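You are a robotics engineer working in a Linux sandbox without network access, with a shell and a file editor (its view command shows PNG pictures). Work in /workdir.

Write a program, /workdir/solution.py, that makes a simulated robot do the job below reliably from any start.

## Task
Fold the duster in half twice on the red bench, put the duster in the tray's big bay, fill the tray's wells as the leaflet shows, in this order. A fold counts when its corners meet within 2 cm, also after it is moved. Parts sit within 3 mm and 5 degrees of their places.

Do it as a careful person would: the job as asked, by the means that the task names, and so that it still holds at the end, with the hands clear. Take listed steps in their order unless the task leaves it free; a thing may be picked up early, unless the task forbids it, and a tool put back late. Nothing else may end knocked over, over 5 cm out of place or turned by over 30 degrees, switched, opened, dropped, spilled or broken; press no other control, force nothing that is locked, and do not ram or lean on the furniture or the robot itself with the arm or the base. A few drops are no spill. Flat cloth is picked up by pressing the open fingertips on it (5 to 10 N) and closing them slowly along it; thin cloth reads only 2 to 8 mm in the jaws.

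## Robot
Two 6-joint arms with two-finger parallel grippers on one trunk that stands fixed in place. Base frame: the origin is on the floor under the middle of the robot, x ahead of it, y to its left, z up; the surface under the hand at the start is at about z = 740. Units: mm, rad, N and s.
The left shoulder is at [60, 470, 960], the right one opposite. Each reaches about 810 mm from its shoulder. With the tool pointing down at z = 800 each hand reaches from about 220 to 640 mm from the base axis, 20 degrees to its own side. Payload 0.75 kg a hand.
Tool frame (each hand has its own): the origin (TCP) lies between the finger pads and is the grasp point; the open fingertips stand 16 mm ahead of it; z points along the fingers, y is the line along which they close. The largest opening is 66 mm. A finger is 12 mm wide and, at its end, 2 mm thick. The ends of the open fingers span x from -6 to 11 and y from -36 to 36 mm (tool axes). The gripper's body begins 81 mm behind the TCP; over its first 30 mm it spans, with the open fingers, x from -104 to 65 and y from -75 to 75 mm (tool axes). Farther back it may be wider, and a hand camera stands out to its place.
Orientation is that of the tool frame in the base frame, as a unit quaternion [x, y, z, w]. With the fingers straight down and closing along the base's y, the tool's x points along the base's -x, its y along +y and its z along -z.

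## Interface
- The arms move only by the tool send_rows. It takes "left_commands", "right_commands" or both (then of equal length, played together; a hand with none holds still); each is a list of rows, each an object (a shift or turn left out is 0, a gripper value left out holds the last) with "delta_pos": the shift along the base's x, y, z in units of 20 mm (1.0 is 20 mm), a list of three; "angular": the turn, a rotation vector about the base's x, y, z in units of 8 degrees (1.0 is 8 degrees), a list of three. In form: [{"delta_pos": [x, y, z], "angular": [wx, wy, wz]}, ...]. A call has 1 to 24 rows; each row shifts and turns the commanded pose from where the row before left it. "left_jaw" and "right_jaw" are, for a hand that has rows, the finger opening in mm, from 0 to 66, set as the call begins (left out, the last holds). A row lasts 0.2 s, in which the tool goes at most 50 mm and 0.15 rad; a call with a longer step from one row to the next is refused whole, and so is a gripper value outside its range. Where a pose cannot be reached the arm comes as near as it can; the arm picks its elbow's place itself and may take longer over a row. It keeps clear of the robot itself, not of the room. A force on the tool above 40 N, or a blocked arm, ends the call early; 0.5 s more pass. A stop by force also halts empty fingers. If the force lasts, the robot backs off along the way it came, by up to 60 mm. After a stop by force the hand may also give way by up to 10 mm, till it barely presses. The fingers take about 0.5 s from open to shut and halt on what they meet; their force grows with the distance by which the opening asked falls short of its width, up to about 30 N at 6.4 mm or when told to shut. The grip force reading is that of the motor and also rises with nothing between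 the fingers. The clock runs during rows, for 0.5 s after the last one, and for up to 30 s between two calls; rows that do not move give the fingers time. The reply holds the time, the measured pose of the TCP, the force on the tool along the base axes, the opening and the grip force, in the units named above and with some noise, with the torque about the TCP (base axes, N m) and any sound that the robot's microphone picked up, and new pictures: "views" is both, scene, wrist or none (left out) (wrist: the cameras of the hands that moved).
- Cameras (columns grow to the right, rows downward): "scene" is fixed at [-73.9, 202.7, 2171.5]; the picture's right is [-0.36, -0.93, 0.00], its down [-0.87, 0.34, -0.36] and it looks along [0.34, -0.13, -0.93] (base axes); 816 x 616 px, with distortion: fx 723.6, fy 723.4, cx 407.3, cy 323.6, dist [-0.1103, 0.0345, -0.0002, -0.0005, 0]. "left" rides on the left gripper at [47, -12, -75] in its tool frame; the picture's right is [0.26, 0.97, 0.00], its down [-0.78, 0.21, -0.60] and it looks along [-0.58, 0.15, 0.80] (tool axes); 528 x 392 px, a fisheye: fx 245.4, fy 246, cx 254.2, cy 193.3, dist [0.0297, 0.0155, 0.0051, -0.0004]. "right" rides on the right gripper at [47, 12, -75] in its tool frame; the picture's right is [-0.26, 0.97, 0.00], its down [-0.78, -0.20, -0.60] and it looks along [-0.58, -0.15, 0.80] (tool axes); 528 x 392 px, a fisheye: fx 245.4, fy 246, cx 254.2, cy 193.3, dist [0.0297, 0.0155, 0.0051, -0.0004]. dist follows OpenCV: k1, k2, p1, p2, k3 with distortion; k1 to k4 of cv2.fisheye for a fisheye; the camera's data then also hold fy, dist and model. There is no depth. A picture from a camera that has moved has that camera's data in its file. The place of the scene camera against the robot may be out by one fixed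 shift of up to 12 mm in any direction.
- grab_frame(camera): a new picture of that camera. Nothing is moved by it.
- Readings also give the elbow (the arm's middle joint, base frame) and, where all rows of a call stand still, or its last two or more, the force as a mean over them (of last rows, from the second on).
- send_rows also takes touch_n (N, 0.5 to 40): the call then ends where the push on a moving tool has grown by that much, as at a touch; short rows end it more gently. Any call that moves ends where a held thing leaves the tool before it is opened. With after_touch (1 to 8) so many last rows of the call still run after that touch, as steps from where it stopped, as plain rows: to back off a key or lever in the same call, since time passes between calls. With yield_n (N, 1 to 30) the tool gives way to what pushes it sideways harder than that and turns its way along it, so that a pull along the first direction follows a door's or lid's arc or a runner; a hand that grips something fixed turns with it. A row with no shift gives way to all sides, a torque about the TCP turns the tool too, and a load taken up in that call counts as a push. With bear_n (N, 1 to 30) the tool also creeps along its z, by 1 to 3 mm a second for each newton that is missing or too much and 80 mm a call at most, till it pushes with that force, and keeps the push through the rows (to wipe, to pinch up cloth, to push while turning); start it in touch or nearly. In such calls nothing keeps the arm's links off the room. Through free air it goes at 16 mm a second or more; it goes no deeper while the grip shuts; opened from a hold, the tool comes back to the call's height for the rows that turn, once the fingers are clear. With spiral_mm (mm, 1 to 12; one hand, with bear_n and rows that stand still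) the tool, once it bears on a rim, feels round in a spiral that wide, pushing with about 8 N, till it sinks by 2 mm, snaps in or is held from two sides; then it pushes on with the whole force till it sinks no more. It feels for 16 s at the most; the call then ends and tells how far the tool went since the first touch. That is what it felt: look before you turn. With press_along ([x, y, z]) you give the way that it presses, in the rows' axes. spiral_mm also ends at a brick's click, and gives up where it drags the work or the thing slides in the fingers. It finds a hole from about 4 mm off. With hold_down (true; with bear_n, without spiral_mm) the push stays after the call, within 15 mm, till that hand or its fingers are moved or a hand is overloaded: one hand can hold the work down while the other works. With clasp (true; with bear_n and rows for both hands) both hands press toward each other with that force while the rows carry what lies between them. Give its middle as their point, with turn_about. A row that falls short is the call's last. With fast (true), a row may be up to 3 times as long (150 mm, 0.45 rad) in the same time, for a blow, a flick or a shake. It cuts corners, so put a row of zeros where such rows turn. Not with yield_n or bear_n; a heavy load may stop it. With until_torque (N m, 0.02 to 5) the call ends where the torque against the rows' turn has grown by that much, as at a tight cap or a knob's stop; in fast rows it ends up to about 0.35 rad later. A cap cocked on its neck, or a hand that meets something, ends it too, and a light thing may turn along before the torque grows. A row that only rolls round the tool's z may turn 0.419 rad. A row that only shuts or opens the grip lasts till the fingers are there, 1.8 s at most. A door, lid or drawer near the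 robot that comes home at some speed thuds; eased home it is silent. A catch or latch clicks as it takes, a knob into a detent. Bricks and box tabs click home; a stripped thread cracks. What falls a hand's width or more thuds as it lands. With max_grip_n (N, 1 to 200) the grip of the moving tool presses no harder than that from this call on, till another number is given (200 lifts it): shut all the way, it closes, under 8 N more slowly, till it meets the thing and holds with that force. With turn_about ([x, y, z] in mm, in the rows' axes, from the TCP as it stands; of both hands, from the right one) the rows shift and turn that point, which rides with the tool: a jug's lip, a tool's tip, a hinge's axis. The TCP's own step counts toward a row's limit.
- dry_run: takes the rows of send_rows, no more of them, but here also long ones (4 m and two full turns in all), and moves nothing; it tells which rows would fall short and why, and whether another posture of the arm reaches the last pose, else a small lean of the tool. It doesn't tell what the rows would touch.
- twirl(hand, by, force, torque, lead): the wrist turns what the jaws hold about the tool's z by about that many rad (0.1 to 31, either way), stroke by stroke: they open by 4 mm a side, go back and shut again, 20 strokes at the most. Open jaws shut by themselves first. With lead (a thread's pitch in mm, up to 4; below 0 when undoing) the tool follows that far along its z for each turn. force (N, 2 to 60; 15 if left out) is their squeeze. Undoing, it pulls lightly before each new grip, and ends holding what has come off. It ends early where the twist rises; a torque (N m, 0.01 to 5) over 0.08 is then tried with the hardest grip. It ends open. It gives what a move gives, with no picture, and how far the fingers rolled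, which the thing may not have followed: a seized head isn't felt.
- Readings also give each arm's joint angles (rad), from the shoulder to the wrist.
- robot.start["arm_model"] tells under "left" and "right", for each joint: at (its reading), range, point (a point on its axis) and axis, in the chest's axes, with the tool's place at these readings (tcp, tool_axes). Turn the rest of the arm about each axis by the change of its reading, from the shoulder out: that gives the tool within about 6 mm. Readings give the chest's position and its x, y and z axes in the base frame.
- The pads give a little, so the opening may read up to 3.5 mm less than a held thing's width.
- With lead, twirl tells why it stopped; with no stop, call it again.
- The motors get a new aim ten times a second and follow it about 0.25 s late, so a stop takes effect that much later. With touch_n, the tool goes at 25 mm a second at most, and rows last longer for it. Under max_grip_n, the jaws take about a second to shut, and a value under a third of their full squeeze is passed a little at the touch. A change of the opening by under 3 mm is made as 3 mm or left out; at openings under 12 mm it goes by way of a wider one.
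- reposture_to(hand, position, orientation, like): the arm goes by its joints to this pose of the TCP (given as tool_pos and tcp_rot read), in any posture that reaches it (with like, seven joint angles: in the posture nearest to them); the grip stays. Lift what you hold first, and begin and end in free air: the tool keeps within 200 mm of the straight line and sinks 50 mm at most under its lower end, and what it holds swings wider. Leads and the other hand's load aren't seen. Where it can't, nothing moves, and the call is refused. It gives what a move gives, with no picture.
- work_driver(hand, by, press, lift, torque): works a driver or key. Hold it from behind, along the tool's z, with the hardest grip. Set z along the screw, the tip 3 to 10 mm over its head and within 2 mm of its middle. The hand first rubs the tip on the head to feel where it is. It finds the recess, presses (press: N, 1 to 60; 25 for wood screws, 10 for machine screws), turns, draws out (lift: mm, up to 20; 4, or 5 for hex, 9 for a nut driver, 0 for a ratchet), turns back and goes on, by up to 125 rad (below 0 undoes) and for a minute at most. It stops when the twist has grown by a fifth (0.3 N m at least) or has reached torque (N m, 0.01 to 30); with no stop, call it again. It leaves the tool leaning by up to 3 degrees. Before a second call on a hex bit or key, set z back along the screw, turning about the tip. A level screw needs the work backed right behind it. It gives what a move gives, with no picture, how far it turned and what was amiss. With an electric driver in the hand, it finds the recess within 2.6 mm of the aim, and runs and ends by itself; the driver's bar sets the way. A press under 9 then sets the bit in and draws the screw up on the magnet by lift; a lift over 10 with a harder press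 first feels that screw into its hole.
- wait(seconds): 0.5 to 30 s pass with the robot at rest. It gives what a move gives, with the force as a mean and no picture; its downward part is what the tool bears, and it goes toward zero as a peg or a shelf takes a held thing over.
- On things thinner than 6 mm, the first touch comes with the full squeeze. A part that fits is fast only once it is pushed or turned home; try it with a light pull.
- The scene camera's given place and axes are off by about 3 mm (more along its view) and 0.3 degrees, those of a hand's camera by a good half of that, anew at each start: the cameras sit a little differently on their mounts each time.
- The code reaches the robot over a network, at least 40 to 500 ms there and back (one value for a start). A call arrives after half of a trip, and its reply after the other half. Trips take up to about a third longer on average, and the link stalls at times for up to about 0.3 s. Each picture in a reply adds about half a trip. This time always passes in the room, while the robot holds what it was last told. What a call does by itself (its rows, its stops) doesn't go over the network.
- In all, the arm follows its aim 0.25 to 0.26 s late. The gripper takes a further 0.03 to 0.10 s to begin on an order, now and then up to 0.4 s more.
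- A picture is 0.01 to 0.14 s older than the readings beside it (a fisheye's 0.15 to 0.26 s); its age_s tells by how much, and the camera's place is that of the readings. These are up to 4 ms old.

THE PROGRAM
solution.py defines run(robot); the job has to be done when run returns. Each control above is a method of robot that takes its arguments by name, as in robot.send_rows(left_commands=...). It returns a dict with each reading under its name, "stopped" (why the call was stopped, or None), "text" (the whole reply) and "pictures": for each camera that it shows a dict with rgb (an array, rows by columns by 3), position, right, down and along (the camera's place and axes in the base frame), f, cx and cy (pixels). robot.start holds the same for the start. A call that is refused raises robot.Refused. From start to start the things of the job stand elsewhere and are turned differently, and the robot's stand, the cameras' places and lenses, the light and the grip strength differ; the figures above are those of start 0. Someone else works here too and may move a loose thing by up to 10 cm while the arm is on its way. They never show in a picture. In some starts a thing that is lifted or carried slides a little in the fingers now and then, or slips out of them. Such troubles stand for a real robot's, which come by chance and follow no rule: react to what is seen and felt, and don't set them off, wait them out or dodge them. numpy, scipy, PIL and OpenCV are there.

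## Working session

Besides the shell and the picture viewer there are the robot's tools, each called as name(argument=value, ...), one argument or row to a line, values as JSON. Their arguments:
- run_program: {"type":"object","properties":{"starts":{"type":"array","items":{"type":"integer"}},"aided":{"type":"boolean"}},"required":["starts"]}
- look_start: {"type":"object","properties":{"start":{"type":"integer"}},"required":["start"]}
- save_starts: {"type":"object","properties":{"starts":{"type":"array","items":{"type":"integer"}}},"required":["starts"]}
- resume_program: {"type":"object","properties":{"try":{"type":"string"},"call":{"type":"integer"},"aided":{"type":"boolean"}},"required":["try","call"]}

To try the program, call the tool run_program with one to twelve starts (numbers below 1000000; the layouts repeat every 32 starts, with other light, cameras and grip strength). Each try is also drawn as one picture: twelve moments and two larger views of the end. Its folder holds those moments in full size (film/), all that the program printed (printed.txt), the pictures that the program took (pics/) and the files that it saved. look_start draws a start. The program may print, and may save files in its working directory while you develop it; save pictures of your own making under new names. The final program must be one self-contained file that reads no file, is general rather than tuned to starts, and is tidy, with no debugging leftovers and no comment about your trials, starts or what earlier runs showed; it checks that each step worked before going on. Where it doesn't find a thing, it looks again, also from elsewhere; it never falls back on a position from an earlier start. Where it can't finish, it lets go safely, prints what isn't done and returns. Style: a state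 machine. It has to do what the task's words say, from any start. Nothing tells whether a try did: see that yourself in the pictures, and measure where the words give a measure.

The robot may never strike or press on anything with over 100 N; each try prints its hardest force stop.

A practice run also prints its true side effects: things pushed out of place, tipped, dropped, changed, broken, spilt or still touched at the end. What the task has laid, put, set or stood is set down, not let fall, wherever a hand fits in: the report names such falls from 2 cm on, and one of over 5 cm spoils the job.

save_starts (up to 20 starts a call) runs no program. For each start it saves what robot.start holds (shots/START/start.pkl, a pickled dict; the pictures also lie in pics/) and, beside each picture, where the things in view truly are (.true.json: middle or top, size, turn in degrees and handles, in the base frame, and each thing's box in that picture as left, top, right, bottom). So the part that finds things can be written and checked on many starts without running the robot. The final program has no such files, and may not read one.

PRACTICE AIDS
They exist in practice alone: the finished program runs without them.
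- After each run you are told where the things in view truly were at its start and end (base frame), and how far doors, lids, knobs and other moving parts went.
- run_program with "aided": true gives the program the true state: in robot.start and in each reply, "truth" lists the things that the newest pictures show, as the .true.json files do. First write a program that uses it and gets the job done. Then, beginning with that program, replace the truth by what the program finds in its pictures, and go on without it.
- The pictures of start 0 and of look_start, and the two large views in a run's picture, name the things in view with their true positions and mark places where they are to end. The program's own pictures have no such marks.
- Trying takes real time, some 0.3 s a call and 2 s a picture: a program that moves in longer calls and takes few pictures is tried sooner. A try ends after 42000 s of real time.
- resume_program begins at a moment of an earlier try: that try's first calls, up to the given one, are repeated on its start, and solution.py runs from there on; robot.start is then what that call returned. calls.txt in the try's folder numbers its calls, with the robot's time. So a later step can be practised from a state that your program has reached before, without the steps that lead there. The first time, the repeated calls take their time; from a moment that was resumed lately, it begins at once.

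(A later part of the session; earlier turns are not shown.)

```bash
cd /workdir/dev; cat src/43_pinch.py src/45_fold.py
```

```text
# ---------------------------------------------------------------- holding the duster

CORNER_GAP = 44.0       # openings that gather a corner, an edge and the twice folded duster
EDGE_GAP = 34.0
PACKET_GAP = 50.0
HEM_GAP, HEM_BITE = 30.0, 29.0          # the opening at a hem, and how much of it is over the cloth
SCOOP_GAP, SCOOP_BITE = 42.0, 32.0      # the same for two plies
CORNER_DEPTH = 0.45     # how far inside a corner the fingertips meet, as a share of the opening
EMPTY_GAP = 0.6         # shut jaws read less with nothing between them
PRESS_N = 8.5           # as read, with the joints' friction
HANDS_APART = 18.0


def tip_of(arm):
    return arm.p + arm.axes[:, 2] * TIP


def press(rig, poses):
    """Press fingertips on the bench in these poses (arm -> pose), keeping the jaws level."""
    def aim(arm, force):
        q = arm.as_read(*poses[arm])[2]
        p, axes = arm.offset(*poses[arm], q, -arm.give(q, HAND_LENGTH + TIP) * force)
        return p, turn(along(yaw_of(axes)) * rolls[arm]) @ axes

    forces, rolls = dict.fromkeys(poses, 7.0), dict.fromkeys(poses, 0.0)
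    for _ in range(5):
        rig.move({arm: [aim(arm, force)] for arm, force in forces.items()}, speed=50, free=False, rest=2)
        dbg("   press", [(a.name[0], round(a.force[2]), round(a.axes[2, 1] / DEG, 1), round(tip_of(a)[2], 1)) for a in forces])
        askew = {arm: arm.axes[2, 1] - poses[arm][1][2, 1] for arm in forces}
        forces = {arm: force + 3 * (arm.force[2] < PRESS_N) for arm, force in forces.items()
                  if arm.force[2] < PRESS_N or abs(askew[arm]) > 0.45 * DEG}
        for arm in forces:
            rolls[arm] -= 0.8 * askew[arm]
        if not forces:
            return


def pinch_poses(arm, site, point, ridge, gap, price=lambda yaw, pitch: 0.0):
    """(cost, pose) of the poses whose open fingertips both touch the bench at a point, the best
    first: upright, and shutting across the heading ridge."""
    found, point = [], at_height(point, BENCH_Z + 1)
    point[2] += site.floor(point) - BENCH_Z
    for yaw, pitch in itertools.product(ridge + np.arange(0, 360, 12) * DEG,
                                        np.arange(-28, 50, 7) * DEG):
        cost = 2 * wrap(yaw - ridge, np.pi) ** 2 + 0.5 * abs(pitch) + price(yaw, pitch)
        pose = pitched(point, yaw, pitch, TIP)
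        if cost < 6 and room(pose, gap, site.blocks()) > 5 and arm.reaches(*pose):
            found.append((cost + 8 * max(0, 0.12 - arm.slack(*pose)), pose))
    return sorted(found, key=lambda choice: choice[0])


def check_holding(arms):
    for arm in arms:
        if arm.gap < EMPTY_GAP:
            raise Trouble(f"the {arm.name} hand does not hold the duster")


def hover(rig, site, poses):
    """Bring open hands over their poses; gives the duster's outline as each of them sees it."""
    above = {arm: aloft(arm, shifted(pose, UP * 12 - pose[1][:, 2] * 38), 0) for arm, pose in poses.items()}
    if len(poses) == 2 and norm(poses[rig.left][0] - poses[rig.right][0]) < 200:
        travel(rig, {rig.right: above[rig.right]})
    travel(rig, above, jaws=dict.fromkeys(poses, OPEN))
    outlines = {arm: Outline([rig.look(arm)], site, site.floor(p) + CLOTH_Z - BENCH_Z)
                for arm, (p, _) in poses.items()}
    for arm, (p, axes) in poses.items():
        if not outlines[arm].covers(p + axes[:, 2] * TIP + BALL * 14).any():
            raise Trouble("the duster is not where it was")
    return outlines


def pinch(rig, poses, gap, rise=20.0):
    """Press the fingertips on the cloth, shut them along it and raise it a little."""
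    rig.move({arm: [shifted(pose, UP * 18)] for arm, pose in poses.items()},
             jaws=dict.fromkeys(poses, gap))
    press(rig, poses)
    dbg("   pressed", [(a.name[0], round(yaw_of(a.axes) / DEG), round(norm(tilt_of(a.axes)) / DEG), a.p - p[0], a.force.round(), rig.look(a) and "") for a, p in poses.items()])
    rig.grip(dict.fromkeys(poses, 0), rows=6, max_grip_n=40)
    rig.move({arm: [shifted(pose, UP * rise)] for arm, pose in poses.items()}, speed=60)
    dbg("   pinched", [arm.gap for arm in poses], [tip_of(arm) for arm in poses])


def corner_poses(arm, site, corner, gap, backward=1.5):
    """The pinch_poses at a corner, with a price on those whose camera faces off the duster."""
    return pinch_poses(arm, site, corner.point + corner.inward * gap * CORNER_DEPTH,
                       heading(corner.inward), gap,
                       lambda yaw, pitch: backward * (along(yaw) @ corner.inward < 0.2))


def pinch_corner(rig, site, arm, corner, gap, backward=1.5):
    """Pinch a corner, keeping off the other hand. Gives the hand's heading less that of the
    corner's diagonal."""
    other = rig.other(arm)
    pose = next((pose for _, pose in corner_poses(arm, site, corner, gap, backward)
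                 if all(apart({arm: shifted(pose, UP * rise), other: other.aim}, OPEN) > HANDS_APART
                        for rise in (0, 50, 100))), None)
    if pose is None:
        raise Trouble(f"the {arm.name} hand can't get at the duster's corner")
    seen = hover(rig, site, {arm: pose})[arm].corner_near(corner.point, corner.inward, 30) or corner
    dbg("   close look", arm.name, seen.point - corner.point, round(seen.angle / DEG))
    pinch(rig, {arm: shifted(pose, at_height(seen.point - corner.point, 0))}, gap)
    check_holding([arm])
    return wrap(yaw_of(pose[1]) - heading(seen.inward))


@dataclass
class Edge:
    """A place on the duster's outline."""
    point: np.ndarray
    inward: np.ndarray

    def poses(self, arm, site, inset, gap, price):
        return pinch_poses(arm, site, self.point + self.inward * inset, heading(self.inward), gap, price)


def facing(direction, weight, best_pitch=0.0):
    """A price on the poses whose camera faces otherwise."""
    return lambda yaw, pitch: weight * abs(wrap(yaw - heading(direction))) + abs(pitch - best_pitch)


def best_pair(choices, gap=OPEN):
    """The cost and the poses of the best two choices (arm -> pinch_poses) that leave each other room."""
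    pairs = itertools.product(*(own[:30] for own in choices.values()))
    for pair in sorted(pairs, key=lambda pair: sum(cost ** 2 for cost, _ in pair)):
        poses = {arm: pose for arm, (_, pose) in zip(choices, pair)}
        if apart(poses, gap) > 10:
            return sum(cost for cost, _ in pair), poses
    return np.inf, None


def plan_edges(site, edges, inset, weight):
    """The best_pair for pinching two edges (arm -> Edge) that face each other."""
    return best_pair({arm: edge.poses(arm, site, inset, EDGE_GAP, facing(edge.inward, weight))
                      for arm, edge in edges.items()})


def find_edges(rig, site, edges, poses):
    """The poses, shifted as far as a close look shows their edges to be off."""
    if not poses:
        raise Trouble("the hands can't get at the duster's edges")
    found = {}
    for arm, outline in hover(rig, site, poses).items():
        seen = outline.crossing(edges[arm].point, edges[arm].inward, 25)
        if seen is None:
            raise Trouble("the duster's edge is not where it should be")
        dbg("   edge", arm.name, seen - edges[arm].point)
        found[arm] = shifted(poses[arm], seen - edges[arm].point)
    return found


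def release(rig, arms):
    rig.grip(dict.fromkeys(arms, 22), rows=4)
    rig.move({arm: [aloft(arm, shifted(arm.aim, UP * 25 - arm.aim[1][:, 2] * 35), 0)] for arm in arms},
             speed=80, rest=2)


def scoop(rig, poses, inward):
    """Take all plies at an edge: one finger pins them while the other pushes them up against it."""
    poses = {arm: (p + UP, turn(leaning(heading(inward), 2.5 * DEG)) @ axes) for arm, (p, axes) in poses.items()}
    rig.move({arm: [shifted(pose, UP * 18)] for arm, pose in poses.items()}, jaws=dict.fromkeys(poses, SCOOP_GAP))
    press(rig, poses)
    dbg("   scoop", [(a.name[0], round(yaw_of(a.axes) / DEG), round(norm(tilt_of(a.axes)) / DEG), a.p - p[0], a.force.round(), rig.look(a) and "") for a, p in poses.items()])
    for gap, lead in zip(np.linspace(SCOOP_GAP, 0, 4)[1:], (4, 0, 0)):
        rig.move({arm: [shifted(arm.aim, inward * (SCOOP_GAP / 6 + lead))] for arm in poses},
                 jaws=dict.fromkeys(poses, gap), free=False, max_grip_n=40)
    rig.grip(dict.fromkeys(poses, 0), rows=4)
    rig.move({arm: [shifted(pose, inward * SCOOP_GAP / 2 + UP * 20)] for arm, pose in poses.items()}, speed=60)
    dbg("   scooped", [arm.gap for arm in poses], [tip_of(arm) for arm in poses])


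class Hold:
    """Both hands holding the duster along a line.

    The span is that line's length, and the yaws are the hands' headings when it runs along y.
    """

    def __init__(self, rig, site, span=None, yaws=None):
        self.rig, self.site = rig, site
        self.span = span or norm(self.line()) + 3
        self.yaws = yaws or {arm: yaw_of(arm.axes) - self.swing() for arm in rig.arms}
        self.last = {arm: arm.aim for arm in rig.arms}

    def line(self):
        return tip_of(self.rig.left) - tip_of(self.rig.right)

    def middle(self):
        return tip_of(self.rig.right) + self.line() / 2

    def swing(self):
        return wrap(heading(self.line()) - np.pi / 2)

    def at(self, x, y, height, swing=0.0, slack=0.0):
        """The next poses, with the line's middle this high over the bench."""
        half = along(swing + np.pi / 2) * (self.span - slack) / 2
        self.last = pair_poses({arm: np.array([x, y, BENCH_Z + height]) + half * arm.side for arm in self.yaws},
                               {arm: yaw + swing for arm, yaw in self.yaws.items()},
                               self.last, self.site.blocks() if height < 80 else self.site.fixtures())
        return self.last

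    def go(self, *steps, speed=100.0, rest=1):
        done = self.rig.move({arm: [step[arm] for step in steps] for arm in self.rig.arms},
                             speed, rest=rest)
        dbg("   go", [(a.gap, tip_of(a).round(), round(yaw_of(a.axes)/DEG), round(norm(tilt_of(a.axes))/DEG)) for a in self.rig.arms])
        check_holding(self.rig.arms)
        if not done:
            raise Trouble(f"the duster could not be moved: {self.rig.halt}")

    def lift(self, length, x, y):
        """Raise the line till this length hangs from it, turning it to run along y."""
        start, swing = self.middle() - UP * BENCH_Z, self.swing()
        end = np.array([x, y, length + 30])
        slack = max(self.span - norm(self.line()), 0)
        stages = [(0.35, 0.35, 0), (0.8, 0.75, 0)] + [
            (1, 1, turned) for turned in np.linspace(0, 1, 2 + int(abs(swing) / 0.35))[1:]]
        self.go(*(self.at(*(start + (end - start) * [share, share, rise]), swing * (1 - turned),
                          slack * (1 - turned)) for share, rise, turned in stages), speed=120)

    def draw_on(self, length, y, *route):
        """Let this length hang in front of the bench, then draw it on over the edge, which
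        smooths it, by a route of (x, height)."""
        before = self.site.front - 24
        self.go(self.at(before, y, length + 30), rest=3)
        self.go(*(self.at(x, y, height) for x, height in ((before, 75 + length / 2), *route)), speed=80)


def put_down_duster(rig, site):
    """Lay the duster on the bench, however the hands have it."""
    holding = [arm for arm in rig.arms if EMPTY_GAP <= arm.gap < 12]
    for arm in rig.arms:
        if arm not in holding and norm(arm.p - arm.rest[0]) > 30:
            rig.grip({arm: arm.gap + 14})
            rig.move({arm: [aloft(arm, shifted(arm.aim, -arm.aim[1][:, 2] * 20))]}, speed=90)
            travel(rig, {arm: arm.rest}, jaws={arm: OPEN})
    if not holding:
        return
    if max(tip_of(arm)[2] for arm in holding) > BENCH_Z + 60:
        x, spread = max(site.front, 270), 110 * (len(holding) - 1)
        rig.move({arm: [arm.eased(np.array([x + ahead, site.lane / 2 + arm.side * spread, BENCH_Z + height]),
                                  -arm.side * np.pi / 4, tip=TIP)
                        for ahead, height in ((70, 380), (100, 200), (250, 25))] for arm in holding},
                 speed=110)
    rig.grip(dict.fromkeys(holding, 30), rows=4)
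    travel(rig, {arm: arm.rest for arm in holding})
# ---------------------------------------------------------------- spreading the duster

def lay_flat(hold):
    front, length = hold.site.front, DUSTER - 24
    end = hold.site.hem + length - 10
    hold.lift(DUSTER, max(front + 60, 360), hold.site.lane)
    hold.draw_on(length + 15, hold.site.lane, (front + 90, 150), (end - 60, 90), (end, 12))
    release(hold.rig, hold.rig.arms)


def take_side(rig, site, outline, attempt):
    """Pinch one ply at both ends of a straight side; None if the duster has none within reach."""
    plans = []
    for fault, left, right in outline.sides(DUSTER - 9, 25)[:4]:
        across = np.cross(unit(left.point - right.point), UP)
        if outline.area < 0.62 * DUSTER ** 2 and across[0] < 0:
            continue
        left, right = sorted((left.point, right.point), key=lambda point: -point[1])
        edges = {arm: Edge(point + across * 30, unit(right - left) * arm.side)
                 for arm, point in zip(rig.arms, (left, right))}
        cost, poses = plan_edges(site, edges, 20, 0.5)
        plans.append((cost + fault - 2 * abs(across[0]) - across[0] * (-1) ** attempt, edges, poses))
    cost, edges, poses = min(plans, key=lambda plan: plan[0], default=(np.inf, None, None))
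    if not poses:
        return None
    dbg("take side", len(plans), cost, [edge.point for edge in edges.values()])
    poses = find_edges(rig, site, edges, poses)
    pinch(rig, poses, EDGE_GAP)
    check_holding(poses)
    hold = Hold(rig, site)
    hold.span -= sum(EDGE_GAP / 2 * abs(arm.axes[:, 1] @ edge.inward) for arm, edge in edges.items())
    return hold


def edge_spots(outline):
    """Places just inside the outline, a hand's width from a corner: (fault, point, inward)."""
    spots = []
    for corner, sign in itertools.product(outline.corners(), (1, -1)):
        run = outline.stretch(corner.index + sign * 75 - 15, corner.index + sign * 75 + 15)
        point, way = run.mean(0), unit(run[-1] - run[0])
        inward = np.cross(UP, way) * (1 if outline.covers(point + np.cross(UP, way) * 8)[0] else -1)
        bend = abs(unit(point - corner.point) @ inward) + (75 - norm(point - corner.point)) / 30
        spots.append((bend + abs(corner.angle - 85 * DEG), point + inward * 12, inward))
    return spots


def pinch_nearest_corner(rig, site, arm, middle):
    """Have a hand pinch the corner of the duster that lies nearest to the robot."""
    travel(rig, {arm: arm.gazing(middle + [-10, arm.side * 150, 210], middle, below=5 * DEG)},
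           jaws={arm: OPEN})
    outline = Outline([rig.look(arm), rig.overview()], site)
    short = max(site.front + 45, 300) - outline.points[:, 0].min()
    if short > 0:
        holder = rig.other(arm)
        pose = holder.eased(tip_of(holder) + np.array([0.6, 0, 0.9]) * (short + 15), yaw_of(holder.axes),
                            most=80 * DEG, tip=TIP)
        rig.move({holder: [pose or holder.aim]}, speed=80, rest=2)
        dbg("drawn further", short, pose is not None)
        outline = Outline([rig.look(arm), rig.overview()], site)
    keep("outline", outline)
    corner = min(filter(outline.is_free, outline.corners(150 * DEG)),
                 key=lambda corner: corner.point[0], default=None)
    if corner is None:
        raise Trouble("the duster trails no corner")
    dbg("nearest corner", corner.point, corner.angle / DEG)
    return pinch_corner(rig, site, arm, corner, CORNER_GAP)


def pinch_heap(rig, site, outline, attempt):
    """Pinch a heaped duster beside one of its corners; a tight bundle, whose sides are creases,
    at the corner that it has trailed. Gives the arm that did it."""
    spots = sorted(edge_spots(outline), key=lambda spot: spot[0] + (spot[1][1] - site.lane) / 400)
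    spots = spots[attempt % 3:] + spots + [(0, outline.middle, along(0))]
    if outline.box()[1] < 0.8 * DUSTER and attempt % 4:
        spots = [(0, corner.point + corner.inward * 18, corner.inward)
                 for corner in sorted(outline.corners(), key=lambda corner: corner.point @ [3, -1, 0])] + spots
    for _, point, inward in spots:
        for arm in sorted(rig.arms, key=lambda arm: arm.side * (site.lane + 40 - point[1])):
            for _, pose in pinch_poses(arm, site, point, heading(inward), 40):
                dbg("first grip", arm.name, point)
                hover(rig, site, {arm: pose})
                pinch(rig, {arm: pose}, 40)
                check_holding([arm])
                return arm
    raise Trouble("the duster lies out of reach")


def shake_out(rig, site, outline, attempt):
    """Take a heaped duster by two neighbouring corners.

    Hung from a point beside one corner, it trails the opposite corner. Stretched between these
    two it falls in a lopsided fold that bares a third corner, next to the second.
    """
    front, y = site.front, site.lane
    first = pinch_heap(rig, site, outline, attempt)
    second, yaw, start = rig.other(first), yaw_of(first.axes), (outline.middle + tip_of(first)) / 2
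    lane = first.side * 30 + y * 0.7
    route = [first.eased(np.array([x, y, BENCH_Z + height]), yaw, most=80 * DEG, tip=TIP) for x, y, height in (
        (min(start[0], 480), start[1], 240), (front + 60, lane, 420), (front - 50, lane, 420),
        (front - 25, lane, 230), (front + 120, lane, 170),
        (max(front, 270) + 315, lane + first.side * 40, 140))]
    if not all(route) or not rig.move({first: route}, speed=110):
        raise Trouble("the duster could not be lifted")
    check_holding([first])
    twists = {second: pinch_nearest_corner(rig, site, second, np.array([front + 130, lane, CLOTH_Z]))}
    hold = Hold(rig, site, min(norm(tip_of(first) - tip_of(second)) + 25, 350),
                {first: yaw, second: -second.side * np.pi / 2})
    hold.lift(245, max(front + 60, 360), y + 15)
    hold.draw_on(245, y + 15, (front + 90, 80), (max(front + 50, 330) + 203, 50))
    release(rig, [first])
    twists[first] = pinch_nearest_corner(rig, site, first, np.array([front + 110, y, CLOTH_Z]))
    yaws = {arm: twists[arm] - arm.side * np.pi / 4 for arm in rig.arms}
    gathered = sum(CORNER_GAP * (CORNER_DEPTH / np.sqrt(2) + abs(np.cos(yaw)) / 2) for yaw in yaws.values())
    dbg("spans", DUSTER - 10 - gathered, norm(hold.line()))
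    return Hold(rig, site, min(DUSTER - 10 - gathered, norm(hold.line()) + 15), yaws)


# ---------------------------------------------------------------- folding the duster

PACKET_Y = 20.0
HEM_MARGIN, END_MARGIN = 30.0, 18.0
LET_GO_HEIGHT = 30.0
WIPE_GAP = 20.0


def hem_poses(rig, site, points, inward, gap, bite, facings):
    """Poses that shut across a hem at these points (arm -> point), the cameras facing given ways."""
    ridge = heading(inward) + np.pi / 2
    _, poses = best_pair({arm: pinch_poses(arm, site, point + inward * (bite - gap / 2), ridge, gap,
                                           facing(facings[arm], 8)) for arm, point in points.items()}, gap)
    return find_edges(rig, site, {arm: Edge(point, inward) for arm, point in points.items()}, poses)


def fold(hold, y, width, margin, bite):
    """Hang the duster from its held hem, draw its lower half onto the bench and lay that hem over
    the trailing one. The left hand holds it this margin from its corner.

    The hem is let go a little above the lower half, which lets what the jaws had gathered unfold.
    """
    rig, site, length = hold.rig, hold.site, DUSTER - bite
    hold.lift(length, max(site.front + 60, hold.middle()[0]), y)
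    hold.draw_on(length, y, (site.front + 90, 150), (site.hem + length - 40, 100))
    hold.go(*(hold.at(site.hem + ahead, y, height) for ahead, height in ((165, 112), (105, 98), (65, 60))),
            speed=80, rest=2)
    ends = {arm: CloseLook(rig.look(arm), site, np.array([site.hem, y + arm.side * width / 2, CLOTH_Z]),
                           np.array([along(0), along(-arm.side * np.pi / 2)])) for arm in rig.arms}
    keep("rec", "over", dict(ends=np.array([e.point for e in ends.values()]), blunt=np.array([min(e.blunt, 99) for e in ends.values()])))
    middle, way, ahead = edge_axes(ends)
    if not are_sharp(ends) or abs(2 * norm(ends[rig.left].point - middle) - width) > 20:
        hold.go(hold.at(site.hem + length - 40, y, 90), hold.at(site.hem + length, y, 12))
        release(rig, rig.arms)
        raise Trouble("the duster's trailing hem did not lie flat")
    if width < DUSTER:
        middle = ends[rig.left].point - way * (margin + hold.span / 2)
    for _ in range(2):
        hold.go(hold.at(*(middle + ahead * (bite - 2))[:2], LET_GO_HEIGHT, heading(ahead)), speed=60, rest=2)
    keep("rec", "down", dict(tips=np.array([tip_of(a) for a in rig.arms]), x=[rig.look(a) and 0 for a in rig.arms]))
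    rig.grip(dict.fromkeys(rig.arms, 50), rows=5)
    rig.move({arm: [shifted(pose, UP * 40)] for arm, pose in hold.last.items()}, speed=60)
    keep("rec", "laid", dict(h=LET_GO_HEIGHT, x=[rig.look(a) and 0 for a in rig.arms]))


def fold_once(rig, site, corners):
    """Fold the spread duster, held by its near hem."""
    (_, way, ahead), margin = edge_axes(corners), HEM_MARGIN
    points = {arm: corner.point - way * arm.side * margin for arm, corner in corners.items()}
    keep("rec", "before", dict(margin=margin))
    pinch(rig, hem_poses(rig, site, points, ahead, HEM_GAP, HEM_BITE, {arm: -way * arm.side for arm in points}),
          HEM_GAP)
    check_holding(rig.arms)
    fold(Hold(rig, site, DUSTER - 2 * margin - 3), site.strip_y, DUSTER, margin, HEM_BITE)


def fold_again(rig, site, corner):
    """Fold the once folded duster, held by its right end; corner is the open one of that end."""
    ahead, margin = corner.ways[0], END_MARGIN
    inward = np.cross(UP, ahead)
    points = {rig.left: corner.point + ahead * margin, rig.right: corner.point + ahead * (DUSTER / 2 - 15)}
    keep("rec", "strip", dict(margin=margin))
    scoop(rig, hem_poses(rig, site, points, inward, SCOOP_GAP, SCOOP_BITE, dict.fromkeys(points, ahead)), inward)
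    check_holding(rig.arms)
    fold(Hold(rig, site), PACKET_Y, DUSTER / 2, margin, SCOOP_BITE)


def smooth(rig, site, corner, inward):
    """Stroke the twice folded duster's open corner flat, while the right hand holds it down."""
    arm, holder = rig.arms
    stroke = -inward * 85
    _, poses = best_pair({
        arm: [(cost, pose) for cost, pose in pinch_poses(arm, site, corner + inward * 72, heading(inward), 22,
                                                         facing(inward, 0.3, 21 * DEG))
              if room(shifted(pose, stroke), 22, site.blocks()) > 5],
        holder: pinch_poses(holder, site, corner + inward * 180, heading(inward), 14)}, 22)
    if not poses:
        raise Trouble("the hands have no room to smooth the duster")
    travel(rig, {arm: shifted(poses[arm], UP * 30 - inward * 20), holder: shifted(poses[holder], UP * 30)},
           jaws={arm: WIPE_GAP, holder: 14})
    press(rig, {holder: shifted(poses[holder], UP * 2)})
    rig.move({arm: [shifted(poses[arm], step) for step in (UP * 22, UP * 2, stroke + UP * 2, stroke + UP * 50)]},
             speed=50)
    dbg("   smoothed", [(round(yaw_of(p[1]) / DEG), round(norm(tilt_of(p[1])) / DEG)) for p in poses.values()])
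    rig.move({holder: [shifted(poses[holder], UP * 50)]}, speed=80)


def stow(rig, site, corner):
    """Draw the folded duster over the tray's rim into the big bay, by its closed corner."""
    arm, way = rig.right, along(site.tray[2] - np.pi / 4)
    yaw = heading(-way) + pinch_corner(rig, site, arm, corner, PACKET_GAP, backward=0)
    end = site.on_tray(*BIG_BAY[:2], TRAY_FLOOR_Z) + way * 94
    route = [arm.eased(end - way * back + UP * height, yaw, tip=TIP)
             for back, height in ((280, 55), (200, 62), (120, 62), (50, 45), (0, 14))
             if back < max((end - tip_of(arm)) @ way, 60)]
    if not all(route) or not rig.move({arm: route}, speed=60):
        raise Trouble("the duster could not be drawn into the tray")
    check_holding([arm])
    release(rig, [arm])
```

```bash
cd /workdir/dev; cat src/60_job.py exp29.py; cat r2.py; cat v5.py
```

```text
# ---------------------------------------------------------------- keeping track

def look_at_wells(rig, site):
    """A view from the right hand, by which the tray's place is measured anew."""
    view = rig.look(rig.right)
    site.tray, _ = tray_in_view(site, view, site.parts.values(), reaches=(16, 10, 6, 4, 2))
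    site.parts.update({name: seated(site, name) for name in site.filled})
    return view


def follow_tray(rig, site):
    """Look whether the tray has been moved, and if so measure its new place."""
    place = find_tray([rig.overview()])
    if place is not None:
        place[2] = site.tray[2] + wrap(place[2] - site.tray[2], np.pi)
    dbg("tray check", place is not None and (place - site.tray) * [1, 1, 57.3])
    if place is None or norm(place[:2] - site.tray[:2]) < 9 and abs(place[2] - site.tray[2]) < 3 * DEG:
        return
    site.tray = place
    for spot in ((-110, 200, 930), (-190, 40, 920)):
        pose = rig.right.gazing(site.on_tray(*spot), site.on_tray(-100, 0))
        if pose:
            travel(rig, {rig.right: pose}, jaws={rig.right: OPEN})
            look_at_wells(rig, site)


def look_round(rig, site, turned):
    """Views of the whole bench; turned asks for other viewpoints than the usual ones."""
    views = []
    for x, y, yaw in ((360, 200, -25), (480, 300, 0), (330, 470, 10)):
        poses = {arm: arm.eased(np.array([x + 40 * turned, arm.side * y, 980.0 - 40 * turned]),
                                arm.side * (yaw - 50 * turned) * DEG) for arm in rig.arms}
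        travel(rig, poses, jaws=dict.fromkeys(poses, OPEN))
        views += [rig.look(arm) for arm in rig.arms]
    travel(rig, {arm: arm.rest for arm in rig.arms})
    return views + [rig.overview()]


def bench_spots(site, ys):
    return Grid((site.front + 55, 760), ys, 20).points(BENCH_Z).reshape(-1, 3)


def in_the_way(site, outline, point, margin=0.0):
    """Whether a part that stands here could be swept by the duster or the hands that hold it."""
    x, y = point[:2] - margin
    return (x < site.hem + 345 and y < site.lane + 260
            or x < site.hem + 200 and y < site.strip_y + DUSTER / 2 + 80
            or norm((outline.points - point)[:, :2]).min() < 80 + margin)


def side_spots(site, outline, part):
    """Places to the left of the duster's way for a part; those that are packed last go farthest."""
    wish = part.foot[0], 340 if part.shape.round else 470
    return sorted((spot for spot in bench_spots(site, (100, site.bench[1] + 605))
                   if not in_the_way(site, outline, spot, 15) and 250 < norm(spot[:2] - LEFT_SHOULDER) < 660),
                  key=lambda spot: norm(spot[:2] - wish))


def middle_spots(rig, site):
    """Places where the right hand can take a part upright, the best for both hands first."""
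    return sorted((spot for spot in bench_spots(site, (-240, 60)) if rig.right.slack(spot + UP * 55, DOWN) > 0.08),
                  key=lambda spot: norm(spot[:2] - [370, -20]))


def free_hands(rig, site):
    """Set down whatever the hands hold, and draw them back."""
    for arm in rig.arms:
        if arm.held and arm.gap > 10:
            try:
                stand_part(rig, site, arm, arm.held,
                           sorted(bench_spots(site, (-200, 500)), key=lambda spot: norm(spot - arm.p)))
            except Trouble:
                if arm.held:
                    rig.move({arm: [(at_height(arm.p, BENCH_Z + 25), arm.axes)]}, speed=25, touch_n=12)
                    let_go(rig, arm, arm.held.carried(arm.aim), 14)
        arm.held = None
    put_down_duster(rig, site)


# ---------------------------------------------------------------- the state machine

class Job:
    """Each state is a method that does one step, checks it and names the next state."""

    # state: how often it may be tried (for each part), and the state that follows a Trouble
    STATES = {
        "survey": (2, "survey"),
        "find_parts": (10, "find_parts"),
        "read_duster": (60, "read_duster"),
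        "clear_lane": (5, "find_parts"),
        "shake_out": (18, "read_duster"),
        "spread": (18, "read_duster"),
        "fold_once": (18, "read_duster"),
        "check_strip": (18, "read_duster"),
        "fold_again": (12, "read_duster"),
        "smooth": (12, "check_packet"),
        "check_packet": (12, "read_duster"),
        "stow": (6, "check_bay"),
        "check_bay": (8, "read_duster"),
        "next_part": (30, "next_part"),
        "hand_over": (8, "find_parts"),
        "seat": (6, "check_wells"),
        "check_wells": (8, "check_wells"),
    }

    def __init__(self, robot):
        self.rig = Rig(robot)
        self.site = None
        self.views = []
        self.outline = None
        self.name = None        # the part in hand
        self.setbacks = 0       # since the duster was last laid flat
        self.stowed = False
        self.tries = collections.Counter()

    def tried(self, state):
        return self.tries[state, self.name]

    def urgency(self, part):
        """The order in which parts are cleared away: those that have given trouble come last."""
        return self.tries["clear_lane", part.name], part.shape.round, -part.foot[1]

    def closed_corner(self):
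        """The corner of the twice folded duster in which its creases meet."""
        return max(self.outline.corners(), key=lambda corner: corner.point @ [1, -1, 0])

    def survey(self):
        self.site, self.views = survey(self.rig)
        return "find_parts"

    def find_parts(self):
        site = self.site
        follow_tray(self.rig, site)
        wanted = [name for name in WELLS if name not in site.filled]
        for turned in (False, True):
            views, self.views = self.views or look_round(self.rig, site, turned), []
            for name in wanted:
                last = site.parts.pop(name, None)
                part = find_part(name, views, site, near=last and last.middle)
                if part:
                    site.parts[name] = part
            wanted = [name for name in wanted if name not in site.parts]
            if not wanted:
                break
        self.name = None
        return "next_part" if self.stowed else "read_duster"

    def read_duster(self):
        self.outline = see_duster(self.rig, self.site)
        return self.duster_step()

    def duster_step(self):
        site = self.site
        self.name = next((part.name for part in sorted(site.parts.values(), key=self.urgency)
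                          if in_the_way(site, self.outline, part.middle)
                          and plan_grasp(self.rig.left, site, part, to_seat=False)), None)
        if self.name:
            return "clear_lane"
        if self.setbacks > 1:
            return "shake_out"
        return "fold_once" if is_spread(self.outline) and not self.setbacks else "spread"

    def clear_lane(self):
        rig, site = self.rig, self.site
        stand_part(rig, site, rig.left, take_part(rig, site, rig.left, self.name, to_seat=False),
                   side_spots(site, self.outline, site.parts[self.name]))
        state = self.duster_step()
        return state if state == "clear_lane" else "read_duster"

    def spread(self):
        self.setbacks += 1
        hold = take_side(self.rig, self.site, self.outline, self.tried("spread"))
        if not hold:
            return "shake_out"
        lay_flat(hold)
        self.setbacks = 0
        return "read_duster"

    def shake_out(self):
        self.setbacks = 0
        lay_flat(shake_out(self.rig, self.site, self.outline, self.tried("shake_out") - 1))
        return "read_duster"

    def fold_once(self):
        self.setbacks += 1
        corners = see_near_corners(self.rig, self.site, self.outline)
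        if not are_sharp(corners):
            return "spread"
        fold_once(self.rig, self.site, corners)
        return "check_strip"

    def check_strip(self):
        self.outline = see_duster(self.rig, self.site)
        return "fold_again" if is_folded(self.outline, 1) else self.duster_step()

    def fold_again(self):
        corners = see_near_corners(self.rig, self.site, self.outline)
        if not are_sharp(corners):
            return "spread"
        fold_again(self.rig, self.site, corners[self.rig.right])
        return "smooth"

    def smooth(self):
        self.outline = see_duster(self.rig, self.site)
        if not is_folded(self.outline, 2):
            return self.duster_step()
        frame = self.outline.frame()
        smooth(self.rig, self.site, frame[0], unit(frame[2] - frame[0]))
        return "check_packet"

    def check_packet(self):
        self.outline = see_duster(self.rig, self.site)
        return "stow" if is_folded(self.outline, 2) else self.duster_step()

    def stow(self):
        rig, site = self.rig, self.site
        follow_tray(rig, site)
        stow(rig, site, self.closed_corner())
        return "check_bay"

    def check_bay(self):
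        site = self.site
        self.outline = see_duster(self.rig, site, site.on_tray(*BIG_BAY[:2]), TRAY_FLOOR_Z + 6)
        beyond = outside_by(to_local(site.tray, self.outline.points), *BIG_BAY).max()
        dbg("bay", beyond)
        if max(self.outline.box()) > DUSTER / 2 + 45:
            return "read_duster"
        self.stowed = beyond < 8
        return "next_part" if self.stowed else "stow"

    def next_part(self):
        site = self.site
        self.name = next((name for name in WELLS if name not in site.filled), None)
        if self.name is None:
            return "check_wells"
        if self.name not in site.parts:
            return "find_parts"
        part = site.parts[self.name]
        ready = part.lean < 10 * DEG and plan_grasp(self.rig.right, site, part, to_seat=True)
        return "seat" if ready else "hand_over"

    def hand_over(self):
        """Stand the part where the right hand, which alone reaches the wells, can take it upright."""
        rig, site = self.rig, self.site
        part = site.parts[self.name]
        arms = sorted(rig.arms, key=lambda arm: -arm.side * part.middle[1])
        arm = next((arm for arm in arms if plan_grasp(arm, site, part, to_seat=False)), arms[0])
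        travel(rig, {rig.other(arm): rig.other(arm).rest})
        stand_part(rig, site, arm, take_part(rig, site, arm, self.name, to_seat=False), middle_spots(rig, site))
        return "next_part"

    def seat(self):
        rig, site = self.rig, self.site
        travel(rig, {rig.left: rig.left.rest})
        follow_tray(rig, site)
        seat_part(rig, site, rig.right, take_part(rig, site, rig.right, self.name, to_seat=True))
        if not sits_in_well(site, self.name, [look_at_wells(rig, site)]):
            raise Trouble(f"the {self.name} does not sit in its well")
        site.filled.append(self.name)
        return "next_part"

    def check_wells(self):
        rig, site, views = self.rig, self.site, []
        follow_tray(rig, site)
        for spot in ((-170, 150, 900), (-170, -110, 900)):
            pose = rig.right.gazing(site.on_tray(*spot), site.on_tray(-110, 0), below=8 * DEG)
            if pose:
                travel(rig, {rig.right: pose}, jaws={rig.right: OPEN})
                views.append(look_at_wells(rig, site))
        site.filled = [name for name in WELLS if sits_in_well(site, name, views)]
        return "done" if len(site.filled) == len(WELLS) else "find_parts"

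    def undone(self):
        filled = self.site.filled if self.site else []
        return (([] if self.stowed else ["the duster is not folded and in the big bay"])
                + [f"the {name} is not in its well" for name in WELLS if name not in filled])

    def make_safe(self):
        try:
            if self.site:
                free_hands(self.rig, self.site)
        except (Trouble, self.rig.robot.Refused) as trouble:
            print(f"freeing the hands: {trouble}")

    def work(self):
        state = "survey"
        while state != "done":
            limit, fallback = self.STATES[state]
            self.tries[state, self.name] += 1
            if self.tried(state) > limit:
                break
            keep("state", state, self.name)
            try:
                state = getattr(self, state)()
            except (Trouble, self.rig.robot.Refused) as trouble:
                print(f"{state}: {trouble}")
                self.make_safe()
                state = fallback
        self.make_safe()
        print("Not done: " + "; ".join(self.undone()) if self.undone() else "The kit is packed.")


def run(robot):
    Job(robot).work()

class Job3(Job):
    STATES={k:(999 if v[0]>11 else v[0],v[1]) for k,v in Job.STATES.items()}
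    def peek(s,tag):
        g=s.rig;F=s.outline.frame();L=g.left;d=unit(F[2]-F[0])
        travel(g,{L:L.eased(F[0]+d*25+UP*75,heading(d),tip=TIP)},jaws={L:OPEN});g.look(L);rec(tag,F=F)
    def fold_once(s):
        global HEM_MARGIN,LET_GO_HEIGHT
        HEM_MARGIN,LET_GO_HEIGHT=int(RNG.choice([20,36])),int(RNG.choice([30,42]))
        return Job.fold_once(s)
    def fold_again(s):
        global END_MARGIN,LET_GO_HEIGHT
        END_MARGIN,LET_GO_HEIGHT=int(RNG.choice([15,22])),int(RNG.choice([32,44]))
        return Job.fold_again(s)
    def smooth(s):
        s.outline=see_duster(s.rig,s.site)
        if not is_folded(s.outline,2): return s.duster_step()
        s.peek('F2');frame=s.outline.frame()
        smooth(s.rig, s.site, frame[0], unit(frame[2] - frame[0]))
        return "check_packet"
    def stow(s):
        s.peek('W0')
        if s.rig.robot.tt<LIMIT-250: return s.duster_step()
        travel(s.rig,{s.rig.left:s.rig.left.rest});r=Job.stow(s);s.rig.look(s.rig.right);rec('near');return r
    def next_part(s): return 'done'
    def read_duster(s): return 'done' if s.rig.robot.tt>LIMIT else Job.read_duster(s)
LIMIT=1500
def run(robot):
    global RNG
    RNG=np.random.default_rng(int(abs(robot.start['left_tool_pos'][0])*1000+robot.start['right_tool_pos'][2]*10))
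    Job3(robot).work()
from r1 import *
line='';stage=0
for r in recs(sys.argv[1]):
    C=r['C'];t=r['tag']
    if t=='before':
        print(line);near=np.argsort(C[:,0])[:2];near=near[np.argsort(-C[near,1])];stage=1;line=f"{r['s']}:{r['i']} m{r['margin']}"
        far=sorted([i for i in range(4) if i not in near],key=lambda i:-C[i,1]);o=[far[0],near[0],near[1],far[1]]
    if t=='over': line+=' b'+f(r['blunt'])+(' ('+f(C[o[1]]-C[o[0]])+')' if stage==2 else '')
    if t=='laid': line+=f" h{r['h']}"+(' '+f(C[o[1]]-C[o[0]])+'|'+f(C[o[2]]-C[o[3]]) if stage==1 else '')
    if t=='strip': stage=2;line+=f"  >>{r['i']} m{r['margin']}"
    if t in('F2','near','W0','W1'):
        D=np.linalg.norm(C[:,None]-C,axis=-1);line+=f"\n      {t} {r['i']} "+'|'.join(f(C[k]-C[o[1]]) for k in (o[0],o[3],o[2]))+f' max {round(D.max())}'
print(line)
# v5.py run cols start:idx,idx ... : sheet
import sys
from lib import *
ims=[];cols=int(sys.argv[2]);w=1560//cols;h=w*392//528
for a in sys.argv[3:]:
    st,ii=a.split(':');l=Log(sys.argv[1],st)
    for r in ii.split(','):
        lo,hi=(map(int,r.split('-')) if '-' in r else (int(r),)*2)
        for i in range(lo,min(hi+1,len(l.L))):
            for c in l.L[i][2]['pictures']:
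                p=l.pic(i,c)
                ims.append(label(fitto(Cam(p).top(220,720,-400,273,742,1.2) if c=='scene' else p['rgb'][::-1,::-1][50:,34:-34],w,h),f'{st}:{i}{c[0]}'))
save('a.png',grid(ims,cols))
```

```bash
cd /workdir/dev; cat src/40_cloth.py; python r2.py 052; ls ../runs/052_start1 ../runs/052_start1/pics | head -20
```

```text
# ---------------------------------------------------------------- seeing the duster

DUSTER = 314.0
CLOTH_Z = BENCH_Z + 2
CLOTH_GRID = Grid((170, 860), (-560, 400), 1.5)


def largest_patch(mask):
    count, labels, stats, _ = cv2.connectedComponentsWithStats(mask.astype(np.uint8))
    return labels == 1 + np.argmax(stats[1:, cv2.CC_STAT_AREA]) if count > 1 else mask > 0


def cloth_pixels(view, site):
    """Where a picture shows the duster, and where the bare bench.

    Its sheen is as pale as the tray's wood, so pale pixels count only off the tray.
    """
    rgb = cv2.GaussianBlur(balanced(view), (0, 0), 0.8)
    red, yellow = hues(rgb)
    tint = (red > 0.02) & (red < 0.32) & (rgb[..., 0] > 32)
    sure = cv2.morphologyEx(np.uint8(tint & (yellow > 0.58)), cv2.MORPH_OPEN, disc(1))
    pale = np.uint8(tint & (yellow > 0.26) & (rgb[..., 0] > 90))
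    blot_out(pale, view, to_world(site.tray, box_corners(
        *((-side / 2 - 4, side / 2 + 4) for side in TRAY_SIZE), (BENCH_Z, TRAY_RIM_Z + 3))))
    cloth = (cv2.dilate(sure, disc(1)) > 0) & (yellow > 0.45) | (cv2.erode(pale, disc(1)) > 0)
    return np.uint8(cloth), np.uint8(is_bench(rgb) & ~cloth)


@dataclass
class Corner:
    point: np.ndarray
    angle: float
    sides: np.ndarray       # the two directions in which the outline leaves it
    index: int

    @property
    def inward(self):
        return unit(self.sides.sum(0))


class Outline:
    """The duster's outline on the bench, carved out of several views."""

    def __init__(self, views, site, z=CLOTH_Z):
        points = CLOTH_GRID.points(z)
        seen, cloth, bench = np.zeros((3,) + points.shape[:2])
        for view in views:
            layers = np.dstack([view.clear, *cloth_pixels(view, site)]) * view.clear[..., None]
            layers = view.sample(layers.astype(np.float32), points) > 0.5
            seen, cloth, bench = seen + layers[..., 0], cloth + layers[..., 1], bench + layers[..., 2]
        self.bare = (bench > 0).astype(np.uint8)
        mask = ((2 * cloth >= np.maximum(seen, 1)) & (bench == 0)
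                & (outside_by(to_local(site.tray, points), *WELL_BAY) > 0)).astype(np.uint8)
        self.mask = ndimage.binary_fill_holes(
            largest_patch(cv2.morphologyEx(mask, cv2.MORPH_CLOSE, disc(2)))).astype(np.uint8)
        self.area = self.mask.sum() * CLOTH_GRID.step ** 2
        if self.area < 1000:
            raise Trouble("the duster is not in view")
        cells = cv2.findContours(self.mask, cv2.RETR_EXTERNAL, cv2.CHAIN_APPROX_NONE)[0][0][:, 0]
        loop = ndimage.gaussian_filter1d(CLOTH_GRID.place(cells), 1.0, axis=0, mode="wrap")
        run = np.r_[0, np.cumsum(norm(np.diff(loop, axis=0)))]
        marks = np.arange(run[-1])
        self.points = np.c_[np.interp(marks, run, loop[:, 0]), np.interp(marks, run, loop[:, 1]),
                            np.full(len(marks), z)]
        self.middle = points[self.mask > 0].mean(0)

    def covers(self, points):
        return sample(self.mask, CLOTH_GRID.cell(np.atleast_2d(points)), cv2.INTER_NEAREST) > 0

    def stretch(self, start, end):
        return self.points[np.arange(start, end) % len(self.points)]

    def corners(self, widest=135 * DEG):
        """The convex corners, with their sides fitted as straight lines."""
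        ahead, behind = (unit(np.roll(self.points, k, 0) - self.points) for k in (-18, 18))
        angles = np.arccos(np.clip((ahead * behind).sum(1), -1, 1))
        angles[~self.covers(self.points + unit(ahead + behind) * 6)] = np.pi
        found = []
        for i in np.flatnonzero((angles == ndimage.minimum_filter1d(angles, 31, mode="wrap"))
                                & (angles < widest)):
            runs = self.stretch(i + 5, i + 32), self.stretch(i - 31, i - 4)[::-1]
            sides = unit([run[14:].mean(0) - run[:13].mean(0) for run in runs])
            angle = np.arccos(np.clip(sides[0] @ sides[1], -1, 1))
            found.append(Corner(self.points[i] - unit(sides.sum(0)) * 2.5, angle, sides, i))
        return found

    def is_free(self, corner):
        """Whether the bare bench shows round a corner, so that no shadow of the robot cuts it."""
        around = corner.point + 10 * np.array([-corner.inward, *-corner.sides])
        return self.shows_bench(around).sum() >= 2

    def corner_near(self, point, inward, within):
        """The free corner that faces this way and lies nearest to a point, or None."""
        corners = [corner for corner in self.corners() if self.is_free(corner)
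                   and corner.inward @ inward > 0.6 and norm((corner.point - point)[:2]) < within]
        return min(corners, key=lambda corner: norm(corner.point - point), default=None)

    def sides(self, length, slack):
        """Pairs of square corners with a straight edge of about this length between them, each
        as (fault, left, right) for someone who looks across that edge onto the duster."""
        found = []
        for left, right in itertools.permutations(self.corners(), 2):
            way = unit(left.point - right.point)
            across = np.cross(way, UP)
            edge = np.linspace(left.point, right.point, 12)[1:-1]
            skews = [np.arccos(np.clip(corner.inward @ unit(across + way * sign), -1, 1))
                     for corner, sign in ((left, -1), (right, 1))]
            fault = max(abs(norm(left.point - right.point) - length) / slack, max(skews) / (28 * DEG),
                        *(abs(corner.angle - 85 * DEG) / (30 * DEG) for corner in (left, right)))
            if (fault < 1 and self.covers(edge + across * 30).all()
                    and self.covers(edge - across * 25).sum() < 2):
                found.append((fault, left, right))
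        return sorted(found, key=lambda side: side[0])

    def crossing(self, point, inward, within):
        """Where a line through a point enters the outline from the bare bench, or None."""
        line = point + np.arange(-within, within, 0.5)[:, None] * inward
        inside = sample(self.mask.astype(np.float32), CLOTH_GRID.cell(line)) > 0.5
        entries = line[1:][inside[1:] & ~inside[:-1]]
        return next((entry for entry in entries if self.shows_bench(entry - inward * 6)[0]), None)

    def shows_bench(self, points):
        return sample(self.bare, CLOTH_GRID.cell(np.atleast_2d(points)), cv2.INTER_NEAREST) > 0

    def box(self):
        """The short and the long side of the smallest rectangle round it."""
        return sorted(cv2.minAreaRect(np.float32(self.points[:, :2]))[1])

    def meeting(self, point, ways):
        """Where the two sides that leave a point these ways would meet if their corner were
        not turned over."""
        normals, levels = [], []
        for way in ways:
            marks = point + np.arange(25, 80, 3)[:, None] * unit(way)
            run = self.points[norm(self.points - marks[:, None]).argmin(1), :2]
            dx, dy, x, y = cv2.fitLine(np.float32(run), cv2.DIST_HUBER, 0, 0.01, 0.01)[:, 0]
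            normals.append((dy, -dx))
            levels.append(dy * x - dx * y)
        return at_height(np.linalg.lstsq(normals, levels, rcond=None)[0], point[2])

    def frame(self):
        """The meetings of its four sides: near left, near right, far right and far left."""
        box = np.c_[cv2.boxPoints(cv2.minAreaRect(np.float32(self.points[:, :2]))), [self.middle[2]] * 4]
        box = box[np.argsort([heading(corner - box.mean(0)) for corner in box])]
        box = np.roll(box, -np.argmin(unit(np.roll(box, -1, 0) - box)[:, 1]), 0)
        return np.array([self.meeting(box[i], box[[i - 1, i - 3]] - box[i]) for i in range(4)])


def is_spread(outline):
    """Whether it lies open, with a side toward the robot."""
    frame = outline.frame()
    sides = np.roll(frame, -1, 0) - frame
    return (outline.area > 0.7 * DUSTER ** 2 and abs(norm(sides[0]) - DUSTER + 4) < 14
            and abs(unit(sides[0])[0]) < 0.4 and abs(unit(sides[[1, 3]]) @ unit(sides[0])).max() < 0.25)


def is_folded(outline, times):
    """Whether its outline is that of a duster folded in half so many times."""
    excess = outline.box() - DUSTER / np.array([2, times])
    return outline.area > 0.88 * DUSTER ** 2 / 2 ** times and -12 < excess.min() and excess.max() < 28


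def see_duster(rig, site, target=None, z=CLOTH_Z):
    """Look at the duster with both hands, then from above with the arms out of the way."""
    target = np.array([site.front + 190, site.lane, z]) if target is None else target
    travel(rig, {arm: arm.gazing((min(target[0], 430), site.lane + arm.side * 210, 1080), target,
                                 below=14 * DEG) for arm in rig.arms},
           jaws=dict.fromkeys(rig.arms, OPEN))
    views = [rig.look(arm) for arm in rig.arms]
    travel(rig, {arm: arm.rest for arm in rig.arms})
    outline = Outline(views + [rig.overview()], site, z)
    dbg("see", outline.area / DUSTER ** 2, np.array(outline.box()), [(*k.point[:2].astype(int).tolist(), round(k.angle / DEG)) for k in outline.corners()])
    dbg("   frame", outline.frame()[:, :2].round().tolist())
    keep("outline", outline)
    return outline


class CloseLook:
    """A corner of the laid out duster, as the hand over it sees it: the point where its sides,
    which leave it about these ways, meet, and how far the cloth stays from that point."""

    def __init__(self, view, site, guess, ways):
        outline = Outline([view], site)
        self.view, self.ways = view, ways
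        self.point = outline.meeting(outline.meeting(guess, ways), ways)
        self.blunt = norm(outline.points - self.point).min() if norm(self.point - guess) < 40 else np.inf
        dbg("   near corner", self.point, self.point - guess, self.blunt)
        keep("close", self.point, ways, self.blunt)


def see_near_corners(rig, site, outline):
    frame = outline.frame()
    guesses = {rig.left: (frame[0], unit(frame[[3, 1]] - frame[0])),
               rig.right: (frame[1], unit(frame[[2, 0]] - frame[1]))}
    poses = {arm: arm.eased(point + ways.sum(0) * 18 + UP * 75, heading(ways.sum(0)), tip=TIP)
             for arm, (point, ways) in guesses.items()}
    if not all(poses.values()) or min(room(pose, OPEN, site.blocks()) for pose in poses.values()) < 5:
        raise Trouble("the hands can't get over the duster's corners")
    travel(rig, poses, jaws=dict.fromkeys(poses, OPEN))
    return {arm: CloseLook(rig.look(arm), site, *guess) for arm, guess in guesses.items()}


def are_sharp(corners):
    return max(corner.blunt for corner in corners.values()) < 11


def edge_axes(corners):
    """The middle of the edge between two corners (left, right), and the directions along it to the
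    left and across it."""
    left, right = (corner.point for corner in corners.values())
    return (left + right) / 2, unit(left - right), np.cross(unit(left - right), UP)

0:145 m36 b1,2 h42 2,-5,0|-7,3,0  >>177 m22 b2,1 (6,-1,0)
0:241 m20 b13,2
0:400 m20 b3,1 h42 2,-3,7|9,-2,10  >>433 m15
0:492 m36 b2,1 h42 -4,-7,0|3,3,2  >>525 m22 b4,1 (26,42,8) h44
      F2 563 -27,-41,-11|-29,-21,-12|-40,-36,-13 max 55
      W0 575 -28,-40,-12|-29,-18,-13|-35,-22,-13 max 50
0:666 m36 b0,18
1:248 m36 b0,5 h30 9,10,-2|-4,8,-2  >>281 m22 b4,2 (2,4,0) h32
      F2 318 -2,-4,0|9,2,3|9,-4,9 max 14
      W0 330 -3,-5,0|0,4,0|6,-1,4 max 11
1:409 m36 b1,3 h42 -1,-17,5|4,-4,13  >>441 m22 b1,14 (18,70,0)
10:222 m20 b3,3 h42 -8,1,-3|1,-2,0  >>255 m22 b2,18 (39,101,11)
10:316 m20 b4,6 h30 -11,-1,-3|10,-2,-8  >>349 m15 b8,99 (34,92,9)
10:436 m36 b6,1
10:489 m20 b5,2
10:568 m20 b10,16
10:621 m20 b7,5
10:675 m20 b5,2
2:470 m36 b3,2 h30 11,-9,-8|9,-1,5  >>502 m15 b9,2 (18,4,13)
22:100 m20 b99,0
22:153 m36 b3,3 h30 3,-1,7|10,5,-1  >>186 m15 b21,2 (15,30,0)
22:299 m20 b3,1 h42 -4,-1,2|21,5,1  >>331 m22 b16,2 (15,34,-1)
24:183 m20 b1,2 h42 -2,-13,16|9,3,14  >>216 m15 b14,2 (15,12,-7)
24:308 m20 b0,3 h30 -10,-10,17|11,22,23  >>341 m15 b2,1 (-3,14,-17) h32
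      F2 381 -1,-12,4|12,-12,2|20,-22,19 max 35
      W0 391 -1,-12,4|12,-12,2|20,-22,19 max 35
24:519 m20 b18,14
3:270 m36 b6,3 h42 8,-21,23|-25,21,0
3:520 m20 b2,5 h30 2,-6,6|-1,9,0  >>552 m22
4:198 m36 b2,4 h30 -1,-24,-4|30,16,41
4:307 m36 b2,7 h42 -12,-4,0|-4,-2,-6  >>339 m22 b6,2 (12,35,-4) h32
      F2 379 -17,-34,-7|-9,-13,1|-14,-13,5 max 39
      W0 391 -14,-37,-3|-8,-13,-2|-11,-3,4 max 40
4:542 m36 b2,2 h30 24,-4,9|6,0,9  >>574 m22 b15,3 (89,177,0)
8:321 m36 b2,1 h30 9,3,0|-1,5,10  >>354 m22 b2,99 (-1,-1,0)
8:467 m36 b9,6 h42 4,-9,4|-6,4,3  >>500 m22 b10,0 (8,11,-5) h44
      F2 537 -10,-13,0|-11,5,0|-15,1,21 max 26
      W0 549 -9,-13,0|-10,-4,0|-20,12,8 max 28
8:674 m20 b3,5 h30 12,10,-16|3,-1,-1  >>708 m22 b12,2 (-2,-12,8)
9:183 m20 b3,3 h30 13,3,1|-7,0,3  >>216 m22 b3,1 (28,45,11)
9:366 m36 b1,1 h42 8,-7,3|5,14,-2  >>400 m22 b26,2 (39,65,-3)
9:678 m36 b0,2
9:732 m20 b0,3 h42 1,-6,10|0,6,0  >>765 m22 b17,8 (16,17,-8)
../runs/052_start1:
calls.txt
film
film.png
log.pkl
log.txt
pics
pics0.pkl
pics1.pkl
pics2.pkl
pics3.pkl
pics4.pkl
pics5.pkl
pics6.pkl
printed.txt
solution.py

../runs/052_start1/pics:
000_left.json
000_left.png
```

```bash
cd /workdir/dev; grep -h -A1 "   scoop " ../runs/052_start{1,10,4,9}/printed.txt | cut -c1-330 | head -60; python v5.py 052 4 1:441-475 10:255-290
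```

```text
(no output)
```

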